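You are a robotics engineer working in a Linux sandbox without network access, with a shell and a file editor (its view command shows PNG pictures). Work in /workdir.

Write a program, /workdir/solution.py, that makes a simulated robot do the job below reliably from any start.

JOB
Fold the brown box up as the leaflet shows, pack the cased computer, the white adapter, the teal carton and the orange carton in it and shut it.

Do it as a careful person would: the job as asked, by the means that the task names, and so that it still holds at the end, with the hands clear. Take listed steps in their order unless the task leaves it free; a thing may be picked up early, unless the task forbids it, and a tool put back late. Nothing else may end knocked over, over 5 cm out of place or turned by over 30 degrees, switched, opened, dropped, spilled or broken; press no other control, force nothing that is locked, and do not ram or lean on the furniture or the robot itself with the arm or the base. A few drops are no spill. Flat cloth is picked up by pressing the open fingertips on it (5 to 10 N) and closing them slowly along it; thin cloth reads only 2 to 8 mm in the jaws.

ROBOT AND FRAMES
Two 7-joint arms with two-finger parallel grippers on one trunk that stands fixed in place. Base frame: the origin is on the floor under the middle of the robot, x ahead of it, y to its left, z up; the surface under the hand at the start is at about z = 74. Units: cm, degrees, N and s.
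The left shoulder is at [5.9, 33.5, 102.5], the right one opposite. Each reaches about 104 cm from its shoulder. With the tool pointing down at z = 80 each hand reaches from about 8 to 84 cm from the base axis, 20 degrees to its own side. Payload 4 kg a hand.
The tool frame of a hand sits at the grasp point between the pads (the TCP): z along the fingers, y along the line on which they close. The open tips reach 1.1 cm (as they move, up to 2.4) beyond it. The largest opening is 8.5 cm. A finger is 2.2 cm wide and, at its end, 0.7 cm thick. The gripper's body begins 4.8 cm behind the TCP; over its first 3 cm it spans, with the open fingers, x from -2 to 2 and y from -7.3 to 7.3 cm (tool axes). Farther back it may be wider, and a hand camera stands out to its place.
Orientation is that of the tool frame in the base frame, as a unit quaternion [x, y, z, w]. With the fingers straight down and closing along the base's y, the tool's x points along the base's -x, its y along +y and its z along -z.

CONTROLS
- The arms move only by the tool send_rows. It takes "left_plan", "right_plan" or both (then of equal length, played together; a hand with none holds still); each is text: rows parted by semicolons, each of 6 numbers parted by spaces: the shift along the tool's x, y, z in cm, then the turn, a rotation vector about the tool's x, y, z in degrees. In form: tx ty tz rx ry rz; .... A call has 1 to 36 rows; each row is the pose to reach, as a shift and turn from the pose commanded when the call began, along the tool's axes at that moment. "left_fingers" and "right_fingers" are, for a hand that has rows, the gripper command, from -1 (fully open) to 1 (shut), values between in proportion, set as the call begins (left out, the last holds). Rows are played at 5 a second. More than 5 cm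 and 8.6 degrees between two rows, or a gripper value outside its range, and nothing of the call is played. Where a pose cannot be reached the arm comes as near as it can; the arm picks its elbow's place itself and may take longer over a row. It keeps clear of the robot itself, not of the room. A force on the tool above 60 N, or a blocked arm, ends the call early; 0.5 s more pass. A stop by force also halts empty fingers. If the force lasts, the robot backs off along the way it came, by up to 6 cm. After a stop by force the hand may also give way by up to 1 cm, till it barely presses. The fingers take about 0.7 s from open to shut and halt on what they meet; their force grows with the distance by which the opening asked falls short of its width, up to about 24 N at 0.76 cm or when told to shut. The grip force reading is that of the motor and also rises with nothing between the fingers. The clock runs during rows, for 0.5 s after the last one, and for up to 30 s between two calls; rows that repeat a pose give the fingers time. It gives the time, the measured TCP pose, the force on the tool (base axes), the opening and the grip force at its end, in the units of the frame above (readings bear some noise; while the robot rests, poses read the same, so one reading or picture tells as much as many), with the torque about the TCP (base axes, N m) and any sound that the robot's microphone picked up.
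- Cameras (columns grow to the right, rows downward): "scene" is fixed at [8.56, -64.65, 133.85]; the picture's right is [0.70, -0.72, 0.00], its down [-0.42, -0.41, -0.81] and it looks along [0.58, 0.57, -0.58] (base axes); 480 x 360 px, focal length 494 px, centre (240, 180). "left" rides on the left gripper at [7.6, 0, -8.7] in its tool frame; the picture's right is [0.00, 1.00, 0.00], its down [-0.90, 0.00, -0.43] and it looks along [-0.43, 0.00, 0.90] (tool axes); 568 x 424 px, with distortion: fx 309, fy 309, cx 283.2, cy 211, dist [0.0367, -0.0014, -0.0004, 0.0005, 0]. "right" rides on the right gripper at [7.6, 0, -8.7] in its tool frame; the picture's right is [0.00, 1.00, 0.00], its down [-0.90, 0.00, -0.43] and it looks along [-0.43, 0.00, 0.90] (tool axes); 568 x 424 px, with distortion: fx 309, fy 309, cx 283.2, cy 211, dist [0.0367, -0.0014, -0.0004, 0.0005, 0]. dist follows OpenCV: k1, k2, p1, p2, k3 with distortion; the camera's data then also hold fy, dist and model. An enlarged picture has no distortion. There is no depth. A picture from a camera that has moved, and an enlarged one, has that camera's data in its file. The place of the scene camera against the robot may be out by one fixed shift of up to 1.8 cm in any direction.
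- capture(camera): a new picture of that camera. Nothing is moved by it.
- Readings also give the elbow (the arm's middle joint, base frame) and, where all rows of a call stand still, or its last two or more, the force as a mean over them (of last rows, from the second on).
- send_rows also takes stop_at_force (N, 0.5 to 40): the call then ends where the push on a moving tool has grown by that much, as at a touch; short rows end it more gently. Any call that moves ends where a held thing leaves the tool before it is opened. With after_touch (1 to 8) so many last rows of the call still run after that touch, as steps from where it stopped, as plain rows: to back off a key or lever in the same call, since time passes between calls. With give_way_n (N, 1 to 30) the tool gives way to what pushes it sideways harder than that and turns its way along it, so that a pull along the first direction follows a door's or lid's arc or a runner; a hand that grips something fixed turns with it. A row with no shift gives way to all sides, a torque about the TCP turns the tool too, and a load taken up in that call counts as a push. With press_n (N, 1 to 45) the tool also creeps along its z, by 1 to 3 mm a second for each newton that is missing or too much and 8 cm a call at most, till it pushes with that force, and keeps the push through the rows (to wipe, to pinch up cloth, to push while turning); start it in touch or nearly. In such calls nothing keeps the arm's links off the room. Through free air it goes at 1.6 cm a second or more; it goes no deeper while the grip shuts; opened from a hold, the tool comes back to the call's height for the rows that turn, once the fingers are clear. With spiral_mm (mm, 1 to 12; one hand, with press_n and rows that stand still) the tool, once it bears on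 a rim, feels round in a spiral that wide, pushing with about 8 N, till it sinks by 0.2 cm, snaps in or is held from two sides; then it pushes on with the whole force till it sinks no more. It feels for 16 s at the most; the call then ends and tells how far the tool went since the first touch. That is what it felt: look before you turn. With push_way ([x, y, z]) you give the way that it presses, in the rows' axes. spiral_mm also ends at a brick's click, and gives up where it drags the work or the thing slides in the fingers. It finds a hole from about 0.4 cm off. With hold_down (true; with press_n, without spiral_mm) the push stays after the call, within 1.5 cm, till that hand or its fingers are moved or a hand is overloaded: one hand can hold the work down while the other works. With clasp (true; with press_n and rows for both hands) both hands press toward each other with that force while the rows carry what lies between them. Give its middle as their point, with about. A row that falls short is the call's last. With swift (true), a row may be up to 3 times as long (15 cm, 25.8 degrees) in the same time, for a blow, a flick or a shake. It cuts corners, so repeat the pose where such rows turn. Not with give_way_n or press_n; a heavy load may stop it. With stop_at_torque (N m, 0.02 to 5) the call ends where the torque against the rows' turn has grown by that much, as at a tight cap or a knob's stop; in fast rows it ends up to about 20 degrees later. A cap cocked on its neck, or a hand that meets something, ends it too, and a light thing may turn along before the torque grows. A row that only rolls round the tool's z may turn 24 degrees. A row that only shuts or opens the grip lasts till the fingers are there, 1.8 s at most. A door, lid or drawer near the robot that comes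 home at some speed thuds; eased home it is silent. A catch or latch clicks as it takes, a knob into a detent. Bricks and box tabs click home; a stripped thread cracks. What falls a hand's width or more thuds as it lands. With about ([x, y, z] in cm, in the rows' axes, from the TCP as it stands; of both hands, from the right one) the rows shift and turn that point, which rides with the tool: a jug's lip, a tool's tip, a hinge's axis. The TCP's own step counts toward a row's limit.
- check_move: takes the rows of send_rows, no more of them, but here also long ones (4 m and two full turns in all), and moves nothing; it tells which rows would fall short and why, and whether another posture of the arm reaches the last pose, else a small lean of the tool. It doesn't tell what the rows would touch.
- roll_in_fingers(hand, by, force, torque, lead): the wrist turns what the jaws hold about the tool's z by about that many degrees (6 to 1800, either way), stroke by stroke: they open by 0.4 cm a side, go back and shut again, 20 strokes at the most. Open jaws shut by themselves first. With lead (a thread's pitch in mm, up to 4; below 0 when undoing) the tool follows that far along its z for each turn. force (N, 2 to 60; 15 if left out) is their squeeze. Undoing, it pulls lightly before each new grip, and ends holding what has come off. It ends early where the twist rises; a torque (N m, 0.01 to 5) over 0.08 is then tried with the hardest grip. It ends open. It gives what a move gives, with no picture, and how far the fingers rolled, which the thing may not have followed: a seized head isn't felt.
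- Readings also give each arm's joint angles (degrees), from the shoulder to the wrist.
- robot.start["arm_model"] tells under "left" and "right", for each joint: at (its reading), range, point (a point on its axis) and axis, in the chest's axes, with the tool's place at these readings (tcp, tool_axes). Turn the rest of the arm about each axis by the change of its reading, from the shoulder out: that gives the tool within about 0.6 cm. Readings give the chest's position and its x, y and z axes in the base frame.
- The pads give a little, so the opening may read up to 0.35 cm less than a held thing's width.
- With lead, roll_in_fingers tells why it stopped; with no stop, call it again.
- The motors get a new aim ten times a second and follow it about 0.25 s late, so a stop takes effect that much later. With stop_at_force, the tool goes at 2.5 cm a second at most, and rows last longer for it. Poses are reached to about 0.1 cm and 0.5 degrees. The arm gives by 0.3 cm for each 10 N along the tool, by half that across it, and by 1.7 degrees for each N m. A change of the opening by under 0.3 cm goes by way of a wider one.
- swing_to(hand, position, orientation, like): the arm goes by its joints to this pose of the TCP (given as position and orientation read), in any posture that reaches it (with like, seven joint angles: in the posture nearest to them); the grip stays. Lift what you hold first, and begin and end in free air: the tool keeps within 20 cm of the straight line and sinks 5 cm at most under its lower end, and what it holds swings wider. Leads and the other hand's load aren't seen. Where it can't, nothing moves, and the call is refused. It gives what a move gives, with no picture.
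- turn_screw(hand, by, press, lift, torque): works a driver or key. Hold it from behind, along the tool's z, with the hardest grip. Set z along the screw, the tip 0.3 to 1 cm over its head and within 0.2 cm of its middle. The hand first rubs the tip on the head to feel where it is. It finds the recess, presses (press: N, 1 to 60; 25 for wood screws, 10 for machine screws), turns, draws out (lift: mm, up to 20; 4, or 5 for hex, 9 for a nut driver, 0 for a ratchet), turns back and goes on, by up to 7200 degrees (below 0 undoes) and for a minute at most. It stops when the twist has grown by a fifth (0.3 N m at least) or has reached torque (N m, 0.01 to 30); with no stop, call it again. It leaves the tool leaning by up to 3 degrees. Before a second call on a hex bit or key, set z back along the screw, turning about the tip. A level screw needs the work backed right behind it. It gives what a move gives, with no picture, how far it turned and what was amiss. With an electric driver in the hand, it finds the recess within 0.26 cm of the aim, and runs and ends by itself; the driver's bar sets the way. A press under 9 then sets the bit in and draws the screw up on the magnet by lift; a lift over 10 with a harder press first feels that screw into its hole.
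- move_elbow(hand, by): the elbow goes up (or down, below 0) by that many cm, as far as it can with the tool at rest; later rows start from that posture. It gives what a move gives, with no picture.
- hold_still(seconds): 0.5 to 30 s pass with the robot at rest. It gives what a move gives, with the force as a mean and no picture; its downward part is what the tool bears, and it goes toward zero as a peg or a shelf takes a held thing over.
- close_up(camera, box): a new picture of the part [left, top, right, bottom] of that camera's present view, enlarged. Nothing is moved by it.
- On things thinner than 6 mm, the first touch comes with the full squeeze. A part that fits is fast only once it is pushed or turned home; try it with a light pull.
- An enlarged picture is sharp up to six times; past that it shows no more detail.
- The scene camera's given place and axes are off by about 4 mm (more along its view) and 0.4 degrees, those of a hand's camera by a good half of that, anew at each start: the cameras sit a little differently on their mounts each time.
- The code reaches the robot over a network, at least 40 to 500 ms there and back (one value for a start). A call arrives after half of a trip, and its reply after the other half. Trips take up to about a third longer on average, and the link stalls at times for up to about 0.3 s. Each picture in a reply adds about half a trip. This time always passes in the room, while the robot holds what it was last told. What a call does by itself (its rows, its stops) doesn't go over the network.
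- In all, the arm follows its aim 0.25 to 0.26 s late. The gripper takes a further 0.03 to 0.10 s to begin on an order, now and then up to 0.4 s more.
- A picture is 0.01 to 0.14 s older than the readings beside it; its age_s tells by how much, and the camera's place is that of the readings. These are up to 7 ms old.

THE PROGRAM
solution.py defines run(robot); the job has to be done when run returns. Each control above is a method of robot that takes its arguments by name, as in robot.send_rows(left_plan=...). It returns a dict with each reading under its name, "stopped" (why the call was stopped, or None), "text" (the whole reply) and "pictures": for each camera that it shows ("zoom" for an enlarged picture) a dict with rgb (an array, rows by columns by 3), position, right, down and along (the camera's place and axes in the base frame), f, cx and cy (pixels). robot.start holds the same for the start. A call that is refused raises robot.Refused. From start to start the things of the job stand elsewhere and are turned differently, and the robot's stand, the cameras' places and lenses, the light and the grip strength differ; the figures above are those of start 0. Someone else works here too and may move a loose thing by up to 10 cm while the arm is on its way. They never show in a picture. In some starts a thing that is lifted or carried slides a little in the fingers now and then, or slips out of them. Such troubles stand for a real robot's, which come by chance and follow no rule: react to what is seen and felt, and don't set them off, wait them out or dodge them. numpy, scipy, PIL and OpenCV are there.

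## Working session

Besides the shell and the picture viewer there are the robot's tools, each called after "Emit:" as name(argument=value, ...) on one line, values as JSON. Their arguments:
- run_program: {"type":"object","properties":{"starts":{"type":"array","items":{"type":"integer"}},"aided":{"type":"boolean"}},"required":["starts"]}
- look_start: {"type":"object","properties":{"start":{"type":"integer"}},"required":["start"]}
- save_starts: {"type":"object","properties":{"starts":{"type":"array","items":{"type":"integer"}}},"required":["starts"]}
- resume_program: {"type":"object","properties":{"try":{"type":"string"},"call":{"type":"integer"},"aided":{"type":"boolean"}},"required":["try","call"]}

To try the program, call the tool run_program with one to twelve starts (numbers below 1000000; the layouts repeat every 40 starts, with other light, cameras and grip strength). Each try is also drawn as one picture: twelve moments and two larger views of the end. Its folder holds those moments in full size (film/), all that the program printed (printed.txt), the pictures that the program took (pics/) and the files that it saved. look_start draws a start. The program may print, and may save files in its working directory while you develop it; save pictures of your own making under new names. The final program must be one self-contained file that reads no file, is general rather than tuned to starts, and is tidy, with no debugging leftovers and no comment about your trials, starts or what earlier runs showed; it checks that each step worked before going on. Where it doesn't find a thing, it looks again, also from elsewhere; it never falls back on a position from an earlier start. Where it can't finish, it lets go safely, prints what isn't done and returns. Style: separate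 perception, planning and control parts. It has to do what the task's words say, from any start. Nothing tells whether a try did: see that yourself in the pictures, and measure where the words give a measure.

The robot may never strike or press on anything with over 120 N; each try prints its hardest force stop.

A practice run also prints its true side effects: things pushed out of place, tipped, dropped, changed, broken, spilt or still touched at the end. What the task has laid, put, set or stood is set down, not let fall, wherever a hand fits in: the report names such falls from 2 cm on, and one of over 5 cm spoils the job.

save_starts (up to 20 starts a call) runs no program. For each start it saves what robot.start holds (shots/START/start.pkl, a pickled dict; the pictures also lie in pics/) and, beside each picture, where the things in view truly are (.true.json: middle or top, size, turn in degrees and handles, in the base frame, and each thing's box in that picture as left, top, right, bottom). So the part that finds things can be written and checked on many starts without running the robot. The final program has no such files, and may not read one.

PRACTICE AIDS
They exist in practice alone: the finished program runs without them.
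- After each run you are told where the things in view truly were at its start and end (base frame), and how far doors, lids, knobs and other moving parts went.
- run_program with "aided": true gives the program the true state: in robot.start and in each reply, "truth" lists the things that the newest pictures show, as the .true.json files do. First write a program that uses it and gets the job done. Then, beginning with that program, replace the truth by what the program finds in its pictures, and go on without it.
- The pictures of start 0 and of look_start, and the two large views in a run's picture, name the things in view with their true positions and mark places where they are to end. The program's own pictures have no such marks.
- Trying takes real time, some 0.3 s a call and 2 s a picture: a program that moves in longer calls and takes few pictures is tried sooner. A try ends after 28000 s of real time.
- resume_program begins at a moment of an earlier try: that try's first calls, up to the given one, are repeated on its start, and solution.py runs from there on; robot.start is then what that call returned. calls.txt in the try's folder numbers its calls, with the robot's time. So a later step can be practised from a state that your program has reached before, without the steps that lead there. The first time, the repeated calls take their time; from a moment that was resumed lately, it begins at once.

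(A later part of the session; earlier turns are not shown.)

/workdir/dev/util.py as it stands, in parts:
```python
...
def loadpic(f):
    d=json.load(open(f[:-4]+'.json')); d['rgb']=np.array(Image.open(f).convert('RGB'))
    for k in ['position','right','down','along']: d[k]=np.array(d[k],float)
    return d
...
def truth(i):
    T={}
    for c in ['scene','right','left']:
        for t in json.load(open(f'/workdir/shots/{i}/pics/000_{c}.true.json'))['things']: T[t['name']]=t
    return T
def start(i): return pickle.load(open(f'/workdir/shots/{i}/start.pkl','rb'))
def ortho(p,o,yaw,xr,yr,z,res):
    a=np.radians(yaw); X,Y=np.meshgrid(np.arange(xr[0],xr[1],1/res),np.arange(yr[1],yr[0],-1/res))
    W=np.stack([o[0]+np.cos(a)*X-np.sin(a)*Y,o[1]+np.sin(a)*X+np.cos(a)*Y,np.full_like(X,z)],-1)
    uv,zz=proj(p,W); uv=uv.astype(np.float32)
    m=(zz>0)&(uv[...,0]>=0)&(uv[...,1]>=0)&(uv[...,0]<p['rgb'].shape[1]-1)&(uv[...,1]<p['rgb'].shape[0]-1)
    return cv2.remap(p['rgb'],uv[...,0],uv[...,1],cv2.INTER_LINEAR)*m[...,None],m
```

```bash
cd /workdir && ls -la . dev runs && cat dev/lib0.py && cat dev/st.py && cat dev/e.py && cat dev/util.py dev/last.sh dev/mont.py
```

```text
.:
total 36
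drwxr-xr-x  7 agent agent 4096 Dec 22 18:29 .
drwxr-xr-x 22 root  root  4096 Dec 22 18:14 ..
drwxr-xr-x  2 agent agent 4096 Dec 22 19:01 dev
drwxr-xr-x  2 agent agent 4096 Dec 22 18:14 pics
drwxr-xr-x 19 agent agent 4096 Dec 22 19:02 runs
drwxr-xr-x 42 agent agent 4096 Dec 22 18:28 shots
-rw-r--r--  1 agent agent 6804 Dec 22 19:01 solution.py
drwxr-xr-x  3 agent agent 4096 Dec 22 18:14 start0

dev:
total 13472
drwxr-xr-x 2 agent agent    4096 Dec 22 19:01 .
drwxr-xr-x 7 agent agent    4096 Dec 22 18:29 ..
-rw-r--r-- 1 agent agent 2357830 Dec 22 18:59 a.png
-rw-r--r-- 1 agent agent 1424955 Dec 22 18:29 b.png
-rw-r--r-- 1 agent agent      94 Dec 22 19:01 e.py
-rwxr-xr-x 1 agent agent     134 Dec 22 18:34 last.sh
-rw-r--r-- 1 agent agent    4923 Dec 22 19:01 lib0.py
-rw-r--r-- 1 agent agent 2529193 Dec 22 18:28 m0.png
-rw-r--r-- 1 agent agent 2434023 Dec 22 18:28 m1.png
-rw-r--r-- 1 agent agent 2547566 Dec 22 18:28 m2.png
-rw-r--r-- 1 agent agent 2456888 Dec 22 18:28 m3.png
-rw-r--r-- 1 agent agent     735 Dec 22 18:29 mont.py
-rw-r--r-- 1 agent agent    1787 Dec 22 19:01 st.py
-rw-r--r-- 1 agent agent    1325 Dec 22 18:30 util.py

runs:
total 76
drwxr-xr-x 19 agent agent 4096 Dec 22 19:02 .
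drwxr-xr-x  7 agent agent 4096 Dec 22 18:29 ..
drwxr-xr-x  4 agent agent 4096 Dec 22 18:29 003_start0
drwxr-xr-x  4 agent agent 4096 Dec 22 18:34 004_start27
drwxr-xr-x  4 agent agent 4096 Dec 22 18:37 005_start27
drwxr-xr-x  4 agent agent 4096 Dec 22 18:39 006_start11
drwxr-xr-x  4 agent agent 4096 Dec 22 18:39 006_start27
drwxr-xr-x  4 agent agent 4096 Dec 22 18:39 006_start30
drwxr-xr-x  4 agent agent 4096 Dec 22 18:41 007_start11
drwxr-xr-x  4 agent agent 4096 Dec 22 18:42 007_start27
drwxr-xr-x  4 agent agent 4096 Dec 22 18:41 007_start30
drwxr-xr-x  4 agent agent 4096 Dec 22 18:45 008_start27
drwxr-xr-x  4 agent agent 4096 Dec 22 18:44 008_start30
drwxr-xr-x  4 agent agent 4096 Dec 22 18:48 009_start27
drwxr-xr-x  4 agent agent 4096 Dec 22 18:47 009_start30
drwxr-xr-x  3 agent agent 4096 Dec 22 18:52 010_start27
drwxr-xr-x  3 agent agent 4096 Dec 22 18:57 011_start27
drwxr-xr-x  4 agent agent 4096 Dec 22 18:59 012_start20
drwxr-xr-x  4 agent agent 4096 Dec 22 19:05 013_start27
import numpy as np, cv2, time
from scipy.spatial.transform import Rotation as Rot
np.set_printoptions(precision=2, suppress=True, linewidth=200)
STD=('clock','position','orientation','ft_force','torque','opening','grasp_force','joint angles','elbow','z of','axes','mean force','pressing with')
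UP=np.array([0,0,1.]); TIP=2.4
def unit(v): v=np.asarray(v,float); return v/np.linalg.norm(v)
def rot(axis,deg): return Rot.from_rotvec(unit(axis)*np.radians(deg)).as_matrix()
def hd(deg): a=np.radians(deg); return np.array([np.cos(a),np.sin(a),0])
def ori(cam,lean=0,toward=0):
    x=hd(cam); z=-UP; R=np.stack([x,np.cross(z,x),z],1)
    return rot(np.cross(UP,hd(toward)),lean)@R
class Box:
    def __init__(s,c,yaw,z=74.0): s.o=np.array([c[0],c[1],z]); s.yaw=yaw; s.R=rot(UP,yaw)
    def p(s,*v): return s.o+s.R@np.array(v,float)
    def pose(s,tip,R,off=(0,0,TIP)):
        R=s.R@R; return (s.p(*tip)-R@np.array(off,float),R)
    def loc(s,p): return s.R.T@(np.asarray(p)-s.o)
def interp(a,b,t): 
    return (a[0]+(b[0]-a[0])*t, a[1]@Rot.from_rotvec(Rot.from_matrix(a[1].T@b[1]).as_rotvec()*t).as_matrix())
def ang(a,b): return np.degrees(Rot.from_matrix(a.T@b).magnitude())
class Rig:
    def __init__(s,robot):
        s.r=robot; s.last=robot.start; s.cmd={h:s.meas(h) for h in ('left','right')}; s.T={}; s.n=0; s.note(robot.start); s.box=None
    def meas(s,h): return (np.array(s.last[h+'_position'],float),Rot.from_quat(s.last[h+'_orientation']).as_matrix())
    def force(s,h): return np.array(s.last[h+'_ft_force'],float)
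    def note(s,o):
        if 'left_position' in o: s.last=o
        t=o.get('truth')
        if t:
            if isinstance(t,dict): t=t.get('things',t)
            s.fresh=set()
            for x in t: s.T[x['name']]=x; s.fresh.add(x['name'])
        return o
    def call(s,name,**k):
        s.n+=1; return s.note(getattr(s.r,name)(**k))
    def sync(s,*hs):
        for h in hs or ('left','right'): s.cmd[h]=s.meas(h)
    def go(s,left=None,right=None,step=4.0,turn=8.0,lf=None,rf=None,**k):
        P={h:(p if isinstance(p,list) else [p]) for h,p in (('left',left),('right',right)) if p is not None}
        n=max(len(p) for p in P.values()); rows={h:[] for h in P}; cur=dict(s.cmd)
        for i in range(n):
            tg={h:p[min(i,len(p)-1)] for h,p in P.items()}
            m=max(1,int(np.ceil(max(max(np.linalg.norm(tg[h][0]-cur[h][0])/step,ang(tg[h][1],cur[h][1])/turn) for h in P))))
            for h in P: rows[h]+=[interp(cur[h],tg[h],(j+1)/m) for j in range(m)]; cur[h]=tg[h]
        N=len(next(iter(rows.values())))
        for a in range(0,N,36):
            kw=dict(k)
            for h in P:
                p0,R0=s.cmd[h]
                kw[h+'_plan']='; '.join(' '.join(f'{v:.3f}' for v in np.r_[R0.T@(p-p0),np.degrees(Rot.from_matrix(R0.T@R).as_rotvec())]) for p,R in rows[h][a:a+36])
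                f=lf if h=='left' else rf
                if f is not None: kw[h+'_fingers']=f
            o=s.call('send_rows',**kw)
            for l in o['text'].split('\n'):
                if not any(l.split(':')[0].endswith(w) for w in STD) and l!=o['stopped']: print('  MSG',s.n,l[:300])
            if o['stopped']:
                print('  STOP',s.n,o['stopped'][:90]); s.sync(*P); return o
            for h in P: s.cmd[h]=rows[h][a:a+36][-1]
        return o
    def tbox(s):
        b=s.T['brown box']; s.box=Box(b['centre'],b['yaw']); return s.box
    def angles(s):
        ab={'right side':'RS','left side':'LS','right front ear':'RFE','left front ear':'LFE','right back ear':'RBE','left back ear':'LBE','front wall':'FW','wall top':'WT','inner wall':'IW','back wall':'BW','lid':'LID','right lid wing':'RW','left lid wing':'LW','lid flap':'LF'}
        o=' '.join(f"{v}{s.T['brown box '+k]['now']:.0f}{'' if 'brown box '+k in s.fresh else '?'}" for k,v in ab.items() if 'brown box '+k in s.T and abs(s.T['brown box '+k]['now'])>0.7)
        b=s.T.get('brown box')
        return o+(f" box{b['centre']} {b['yaw']} t{b['tilt']}" if b else '')
    def log(s,tag,hands=('left','right')):
        o=f"[{s.n}] {tag} "
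        for h in hands:
            p,R=s.meas(h); b=s.box
            o+=f"{h[0].upper()} tip{b.loc(p+R[:,2]*TIP)} e{b.R.T@(p-s.cmd[h][0])} F{np.round(b.R.T@s.force(h),1)} "
        print(o+s.angles())
def tip_of(w): return 1.1+np.sqrt(5.7**2-(3.75-(8.5-w)/2)**2)-np.sqrt(5.7**2-3.75**2)
def fcmd(w): return float(np.clip(1-2*w/8.5,-1,1))
def tipb(g,h,off=(0,0,TIP)):
    p,R=g.meas(h); return g.box.loc(p+R@np.array(off))
def show(g,t,h,off=(0,0,TIP)): print(f'[{g.n}]',t,tipb(g,h,off),np.round(g.box.R.T@g.force(h),1),g.angles())
def press(g,h,x,y,R,n,z=0.27):
    B=g.box
    g.go(**{h:B.pose((x,y,z+0.7),R)})
    way=unit(-UP+0.45*(g.cmd[h][1][:,2]+UP))
    g.go(**{h:[g.cmd[h]]*8},press_n=n,hold_down=True,push_way=list(g.cmd[h][1].T@way)); g.sync(h); show(g,'hold',h); g.tbox()
def lift(g,h,dz):
    g.sync(h); p,R=g.cmd[h]; g.go(**{h:(p+UP*dz,R)})
def side(g,s):
    B=g.box; RR=ori(0); off=np.array([-1.1*s,0,TIP]); RL=ori(0,28,-90)
    g.go(left=B.pose((-4*s,0,8),RL),right=B.pose((14.6*s,0,8),RR,off),lf=1,rf=1)
    press(g,'left',-4*s,0,RL,35); B=g.box
    def to(pts,**k): g.go(right=[B.pose((p[0]*s,p[2] if len(p)>2 else 0,p[1]),RR,off) for p in pts],**k)
    to([(14.6,1),(14.6,0.3),(14.4,-0.03),(13.6,-0.03),(13.0,-0.03),(12.6,-0.03)]); show(g,'push','right',off)
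    to([(12.6,0.3),(12.5,0.7),(12.4,1.1),(12.2,1.5),(11.9,1.9)]); show(g,'lift','right',off); B=g.tbox()
    to([(12.2,2.3),(11.5,2.7),(10.6,3.0),(9.8,3.1)])
    to([(9.3,3.1,1.5),(8.7,2.9,3),(8.2,2.65,4),(7.8,2.4,4),(7.6,2.25,4)]); show(g,'over','right',off)
    g.call('hold_still',seconds=8)
    to([(9,3.2,4),(11.5,3.5,4),(12,8,4)]); show(g,'rel','right',off)
    lift(g,'left',7); g.tbox()
def ear(g,h,s,f,th=76,top=165,dwell=4):
    B=g.box; R=ori(0); t=np.radians(th)
    U=np.array([s*np.cos(t),0,np.sin(t)]); N=np.array([-s*np.sin(t),0,np.cos(t)]); Y=np.array([0,f,0.]); H=np.array([9.65*s,7.1*f,0.135])
    def at(e,v=3.3,u=3.0):
        e=np.radians(e); d=np.cos(e)*Y+np.sin(e)*N; n=np.sin(e)*Y-np.cos(e)*N
        c=H+u*U+v*d+n*(0.135+1.1*abs(n[0])+0.8*abs(n[1])); return B.pose((c[0],c[1],2.2),R)
    p=at(-15)
    g.go(**{h:[(p[0]+UP*5,p[1]),p]})
    g.go(**{h:[at(e) for e in (0,15,30,45,60,75,90)]}); show(g,'ear90',h)
    g.go(**{h:[at(e) for e in np.linspace(105,top,6)]+[at(top)]*int(dwell*5)}); show(g,'ear top',h)
    p=at(top-25); g.go(**{h:[p,(p[0]+UP*5,p[1])]}); show(g,'ear rel',h)
def ears(g,f):
    h,o=('left','right') if f<0 else ('right','left'); B=g.box
    RH=ori(0,28,-90*f)
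    g.go(**{o:B.pose((0,-4*f,8),RH),h:B.pose((12,11*f,8),ori(0))})
    press(g,o,0,-4*f,RH,15)
    for s in (1,-1): ear(g,h,s,f)
    lift(g,o,7); g.tbox()
def run(robot):
    g=Rig(robot); B=g.tbox()
    side(g,1); side(g,-1); ears(g,1); ears(g,-1)
import pickle, json, numpy as np, cv2
from PIL import Image
def loadpic(f):
    d=json.load(open(f[:-4]+'.json')); d['rgb']=np.array(Image.open(f).convert('RGB'))
    for k in ['position','right','down','along']: d[k]=np.array(d[k],float)
    return d
def proj(p,P):
    P=np.asarray(P,float); d=P-p['position']; z=d@p['along']; x=d@p['right']/z; y=d@p['down']/z
    if p.get('dist') is not None:
        k1,k2,p1,p2,k3=p['dist']; r=x*x+y*y; s=1+k1*r+k2*r*r+k3*r**3
        x,y=x*s+2*p1*x*y+p2*(r+2*x*x), y*s+p1*(r+2*y*y)+2*p2*x*y
    return np.stack([p['f']*x+p['cx'],p.get('fy',p['f'])*y+p['cy']],-1),z
def truth(i):
    T={}
    for c in ['scene','right','left']:
        for t in json.load(open(f'/workdir/shots/{i}/pics/000_{c}.true.json'))['things']: T[t['name']]=t
    return T
def start(i): return pickle.load(open(f'/workdir/shots/{i}/start.pkl','rb'))
def ortho(p,o,yaw,xr,yr,z,res):
    a=np.radians(yaw); X,Y=np.meshgrid(np.arange(xr[0],xr[1],1/res),np.arange(yr[1],yr[0],-1/res))
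    W=np.stack([o[0]+np.cos(a)*X-np.sin(a)*Y,o[1]+np.sin(a)*X+np.cos(a)*Y,np.full_like(X,z)],-1)
    uv,zz=proj(p,W); uv=uv.astype(np.float32)
    m=(zz>0)&(uv[...,0]>=0)&(uv[...,1]>=0)&(uv[...,0]<p['rgb'].shape[1]-1)&(uv[...,1]<p['rgb'].shape[0]-1)
    return cv2.remap(p['rgb'],uv[...,0],uv[...,1],cv2.INTER_LINEAR)*m[...,None],m
#!/bin/bash
cd /workdir; date; D=$(ls -d runs/* | tail -${1:-1}); for d in $D; do echo $d; cat $d/printed.txt | tail -${2:-150}; done
import sys, numpy as np, cv2
from PIL import Image
def mont(files,out,cols=2,scale=1.0):
    ims=[np.array(Image.open(f).convert('RGB')) for f in files]
    h=max(i.shape[0] for i in ims); w=max(i.shape[1] for i in ims)
    rows=(len(ims)+cols-1)//cols
    M=np.zeros((rows*h,cols*w,3),np.uint8)
    for k,i in enumerate(ims):
        i=i.copy(); cv2.putText(i,files[k].split('/')[-1][:-4],(3,14),0,0.5,(255,0,0),1)
        M[k//cols*h:k//cols*h+i.shape[0],k%cols*w:k%cols*w+i.shape[1]]=i
    if scale!=1: M=cv2.resize(M,None,fx=scale,fy=scale,interpolation=cv2.INTER_AREA if scale<1 else cv2.INTER_CUBIC)
    Image.fromarray(M).save(out)
if __name__=='__main__':
    mont(sys.argv[4:],sys.argv[1],int(sys.argv[2]),float(sys.argv[3]))
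```

View /workdir/start0/pics/000_scene.png

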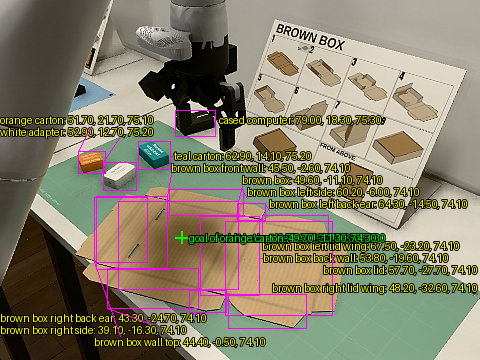

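```bash
cd /workdir && ls runs/003_start0/pics runs/004_start27/pics runs/005_start27/pics runs/012_start20/pics | grep -v json; python3 -c "
import pickle
s=pickle.load(open('shots/0/start.pkl','rb'))
print(s.keys())
import pprint; pprint.pprint(s['arm_model'],width=200)
"; cat shots/0/pics/000_scene.true.json | python3 -c "
import json,sys
d=json.load(sys.stdin)
for t in d['things']: print(t)
print([k for k in d])"
```

```text
runs/003_start0/pics:
000_left.png
000_right.png
000_scene.png
001_zoom.png
002_zoom.png
003_zoom.png
004_zoom.png
005_zoom.png
006_zoom.png
007_zoom.png
008_zoom.png
009_zoom.png
010_zoom.png

runs/004_start27/pics:
000_left.png
000_right.png
000_scene.png
024_zoom.png
027_scene.png
029_scene.png
031_scene.png
033_scene.png
035_scene.png
037_scene.png
039_scene.png
041_scene.png
043_scene.png
045_scene.png
047_scene.png
050_scene.png

runs/005_start27/pics:
000_left.png
000_right.png
000_scene.png

runs/012_start20/pics:
000_left.png
000_right.png
000_scene.png
003_scene.png
dict_keys(['stopped', 'text', 'clock', 'left_position', 'left_orientation', 'left_ft_force', 'left_wrist_torque', 'left_opening', 'left_grasp_force', 'left_joint angles', 'left_elbow', 'right_position', 'right_orientation', 'right_ft_force', 'right_wrist_torque', 'right_opening', 'right_grasp_force', 'right_joint angles', 'right_elbow', 'chest position', 'chest axes', 'pictures', 'arm_model'])
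{'left': {'at': [-8.22, 21.46, -27.48, 89.65, 10.26, 71.4, 159.06],
          'axis': [[0.0, 0.0, -1.0], [-0.143, 0.9897, 0.0], [0.362, 0.0523, 0.9307], [0.2983, 0.9394, -0.1688], [0.8854, -0.3384, -0.3187], [0.357, 0.9341, 0.0], [0.0003, -0.0001, -1.0]],
          'point': [[6.0, 33.0, -12.84], [5.92, 33.53, 0.0], [13.45, 35.26, 19.58], [20.87, 35.76, 39.27], [39.14, 28.11, 32.73], [48.51, 24.51, 29.36], [48.51, 24.5, 12.61]],
          'range': [[-175.0, 175.0], [-126.0, 126.0], [-175.0, 175.0], [2.0, 145.0], [-175.0, 175.0], [-117.0, 117.0], [-175.0, 175.0]],
          'slides': [False, False, False, False, False, False, False],
          'tcp': [48.51, 24.49, -1.59],
          'tool_axes': [[-1.0, -0.0005, -0.0003], [-0.0005, 1.0, -0.0001], [0.0003, -0.0001, -1.0]]},
 'right': {'at': [-5.98, 33.77, -43.22, 82.5, 23.46, 72.96, 140.75],
           'axis': [[0.0, 0.0, 1.0], [0.1041, 0.9946, 0.0], [-0.5529, 0.0579, -0.8313], [-0.4903, 0.784, 0.3807], [-0.7402, -0.6052, 0.293], [-0.633, 0.7742, 0.0], [0.0, 0.0, 1.0]],
           'point': [[6.0, -33.0, -12.84], [5.94, -33.53, 0.0], [17.51, -35.39, 17.49], [28.83, -36.1, 35.22], [43.94, -22.99, 29.35], [51.77, -16.57, 26.25], [51.76, -16.55, 9.5]],
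           'range': [[-175.0, 175.0], [-126.0, 126.0], [-175.0, 175.0], [2.0, 145.0], [-175.0, 175.0], [-117.0, 117.0], [-175.0, 175.0]],
           'slides': [False, False, False, False, False, False, False],
           'tcp': [51.76, -16.55, -4.7],
           'tool_axes': [[-1.0, -0.0003, 0.0], [-0.0003, 1.0, 0.0], [0.0, 0.0, -1.0]]}}
{'name': 'brown box', 'centre': [49.6, -11.1, 74.1], 'size': [19.3, 14.8, 0.3], 'yaw': -154.0, 'tilt': 0, 'foot_top_z': [74.0, 74.3], 'box': [118, 201, 238, 289]}
{'name': 'cased computer', 'centre': [79.0, 18.3, 75.3], 'size': [8.4, 5.4, 2.7], 'yaw': 165.0, 'tilt': 0, 'foot_top_z': [74.0, 76.7], 'box': [175, 110, 215, 136]}
{'name': 'brown box inside', 'top': [49.7, -11.3, 74.3], 'size': [16.6, 11.1], 'yaw': -154.0}
{'name': 'white adapter', 'centre': [52.9, 12.7, 75.2], 'size': [6.2, 4.0, 2.5], 'yaw': 13.0, 'tilt': 0, 'foot_top_z': [74.0, 76.5], 'box': [103, 162, 136, 190]}
{'name': 'teal carton', 'centre': [62.9, 14.1, 75.2], 'size': [7.4, 3.8, 2.4], 'yaw': -100.0, 'tilt': 0, 'foot_top_z': [74.0, 76.4], 'box': [138, 141, 170, 169]}
{'name': 'orange carton', 'centre': [51.7, 21.7, 75.1], 'size': [4.6, 4.0, 2.2], 'yaw': 161.0, 'tilt': 0, 'foot_top_z': [74.0, 76.2], 'box': [78, 151, 105, 173]}
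{'name': 'brown box back wall', 'centre': [53.8, -19.6, 74.1], 'moves': 'turns', 'axis': [-0.9, -0.44, 0.0], 'pivot': [52.9, -17.8, 74.1], 'now': -0.0, 'shut_open': [90.0, 0.0], 'box': [200, 216, 259, 295]}
{'name': 'brown box right back ear', 'centre': [43.3, -24.7, 74.1], 'handles': [[44.4, -26.1, 74.1]], 'moves': 'turns', 'axis': [-0.9, -0.44, 0.0], 'pivot': [42.1, -22.6, 74.1], 'now': 0.0, 'shut_open': [90.0, 0.0], 'box': [189, 290, 226, 312]}
{'name': 'brown box lid', 'centre': [57.7, -27.7, 74.1], 'moves': 'turns', 'axis': [-0.9, -0.44, 0.0], 'pivot': [54.7, -21.5, 74.1], 'now': 0.0, 'shut_open': [90.0, 0.0], 'box': [225, 221, 332, 315]}
{'name': 'brown box left back ear', 'centre': [64.3, -14.5, 74.1], 'handles': [[64.3, -16.4, 74.1]], 'moves': 'turns', 'axis': [-0.9, -0.44, 0.0], 'pivot': [63.3, -12.3, 74.1], 'now': 0.0, 'shut_open': [90.0, 0.0], 'box': [237, 203, 265, 220]}
{'name': 'brown box right side', 'centre': [39.1, -16.3, 74.1], 'moves': 'turns', 'axis': [-0.44, 0.9, 0.0], 'pivot': [41.0, -15.4, 74.1], 'now': 0.0, 'shut_open': [90.0, 0.0], 'box': [107, 268, 198, 308]}
{'name': 'brown box left side', 'centre': [60.2, -6.0, 74.1], 'moves': 'turns', 'axis': [0.44, -0.9, 0.0], 'pivot': [58.3, -6.9, 74.1], 'now': 0.0, 'shut_open': [90.0, 0.0], 'box': [169, 189, 243, 215]}
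{'name': 'brown box front wall', 'centre': [45.5, -2.6, 74.1], 'moves': 'turns', 'axis': [0.9, 0.44, 0.0], 'pivot': [46.4, -4.5, 74.1], 'now': -0.0, 'shut_open': [90.0, 0.0], 'box': [96, 196, 167, 269]}
{'name': 'brown box right lid wing', 'centre': [48.2, -32.6, 74.1], 'handles': [[47.7, -33.9, 74.1]], 'moves': 'turns', 'axis': [-0.44, 0.9, 0.0], 'pivot': [49.4, -31.7, 74.1], 'now': 0.0, 'shut_open': [90.0, 0.0], 'box': [228, 294, 306, 328]}
{'name': 'brown box left lid wing', 'centre': [67.5, -23.2, 74.1], 'handles': [[68.7, -23.6, 74.1]], 'moves': 'turns', 'axis': [0.44, -0.9, 0.0], 'pivot': [66.0, -23.7, 74.1], 'now': 0.0, 'shut_open': [90.0, 0.0], 'box': [262, 215, 328, 235]}
{'name': 'brown box wall top', 'centre': [44.4, -0.5, 74.1], 'moves': 'turns', 'axis': [0.9, 0.44, 0.0], 'pivot': [44.6, -0.8, 74.1], 'now': -0.0, 'shut_open': [90.0, 0.0], 'box': [94, 197, 147, 262]}
['time_s', 'things']
```

```bash
cd /workdir && python3 dev/mont.py dev/a.png 3 0.8 runs/003_start0/pics/00[1-9]_zoom.png
```

```text
(no output)
```

View /workdir/dev/a.png

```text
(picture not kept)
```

```bash
cd /workdir && cat > dev/edges.py <<'EOF'
import sys; sys.path.insert(0,'dev')
from util import *
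E={}
for i in range(40):
    T=truth(i); b=T['brown box']; prof=[];ms=[]
    for c in ['scene','left','right']:
        p=loadpic(f'shots/{i}/pics/000_{c}.png')
        im,m=ortho(p,(0,0),0,(20,100),(-50,30),74,4)
        im=im.astype(float); g=(im[...,1]>im[...,0]*1.08)&(im[...,1]>im[...,2]*1.02)&(im[...,1]>50)&m
        prof.append(g.sum(0))
    p=np.sum(prof,0); k=np.where(p>0.2*p.max())[0]
    E[i]=20+k[0]/4
    its=[T[n]['centre'][:2] for n in ['cased computer','white adapter','teal carton','orange carton'] if n in T]
    print(i,'mat',E[i],20+k[-1]/4,'box',b['centre'][:2],round(b['yaw']%360),'minY',min(x[1] for x in its),'maxX',max(x[0] for x in its),end=' | ' if i%2==0 else '\n')
EOF
python3 dev/edges.py
```

```text
0 mat 37.75 75.0 box [49.6, -11.1] 206 minY 12.7 maxX 79.0 | 1 mat 54.0 90.25 box [62.1, -22.6] 184 minY 1.1 maxX 74.8
2 mat 48.5 86.0 box [62.9, -23.7] 176 minY -3.9 maxX 76.5 | 3 mat 43.75 79.75 box [53.5, -25.9] 184 minY -3.4 maxX 83.2
4 mat 37.25 74.5 box [57.6, -3.6] 196 minY 19.2 maxX 65.9 | 5 mat 43.5 80.25 box [60.9, -3.6] 175 minY 17.1 maxX 77.0
6 mat 48.5 86.0 box [61.7, -20.5] 191 minY 4.5 maxX 82.8 | 7 mat 38.75 75.75 box [50.0, -24.0] 159 minY -3.7 maxX 69.6
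8 mat 43.75 80.0 box [57.5, -6.6] 167 minY 14.9 maxX 68.3 | 9 mat 43.5 80.25 box [55.4, -25.4] 146 minY 0.9 maxX 81.2
10 mat 43.75 80.75 box [57.7, -18.7] 160 minY 2.0 maxX 78.2 | 11 mat 38.25 75.5 box [55.3, -17.2] 174 minY 5.0 maxX 58.7
12 mat 43.5 79.75 box [54.5, -11.2] 172 minY 6.9 maxX 75.5 | 13 mat 42.75 80.25 box [58.9, -5.7] 140 minY 17.5 maxX 82.1
14 mat 38.75 76.5 box [55.7, -3.7] 152 minY 13.1 maxX 69.9 | 15 mat 43.25 80.0 box [54.1, -8.3] 192 minY 13.2 maxX 81.4
16 mat 38.25 75.75 box [62.3, -7.2] 172 minY 15.8 maxX 64.5 | 17 mat 37.25 75.0 box [56.3, -17.6] 196 minY 4.7 maxX 66.1
18 mat 48.25 85.5 box [63.4, -27.0] 200 minY 5.5 maxX 77.1 | 19 mat 38.5 74.75 box [49.9, -18.4] 182 minY 3.3 maxX 73.2
20 mat 38.25 75.0 box [51.5, -9.8] 180 minY 11.9 maxX 67.4 | 21 mat 37.25 75.0 box [52.3, -10.4] 168 minY 15.1 maxX 60.4
22 mat 42.5 79.25 box [59.9, -16.6] 156 minY 4.7 maxX 75.3 | 23 mat 53.25 89.75 box [63.8, -0.8] 174 minY 22.1 maxX 87.6
24 mat 48.75 85.75 box [63.2, -3.9] 173 minY 17.6 maxX 83.2 | 25 mat 48.5 85.5 box [62.0, -8.1] 205 minY 15.0 maxX 73.6
26 mat 38.25 74.75 box [62.5, -21.0] 180 minY 3.7 maxX 75.1 | 27 mat 38.5 76.0 box [50.8, -18.1] 177 minY 2.2 maxX 73.0
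28 mat 38.5 76.25 box [52.9, -17.8] 143 minY 6.9 maxX 71.0 | 29 mat 39.0 76.0 box [55.8, -15.7] 156 minY 5.6 maxX 72.9
30 mat 43.0 79.75 box [54.9, -13.9] 184 minY 1.1 maxX 79.5 | 31 mat 39.0 75.75 box [54.7, -11.8] 168 minY 12.4 maxX 76.9
32 mat 38.25 75.25 box [55.9, -18.6] 182 minY 5.6 maxX 74.8 | 33 mat 48.75 85.25 box [61.7, -18.8] 169 minY -1.7 maxX 79.9
34 mat 40.5 99.75 box [55.2, -11.9] 209 minY 12.3 maxX 59.3 | 35 mat 43.0 80.0 box [62.5, -10.1] 179 minY 16.5 maxX 71.8
36 mat 53.25 91.0 box [65.1, -24.5] 201 minY -3.5 maxX 78.9 | 37 mat 38.0 75.25 box [51.6, -9.7] 189 minY 16.6 maxX 78.1
38 mat 44.0 81.0 box [64.1, -21.9] 162 minY -2.3 maxX 74.1 | 39 mat 38.5 75.0 box [50.8, -19.8] 201 minY 6.6 maxX 72.3
```

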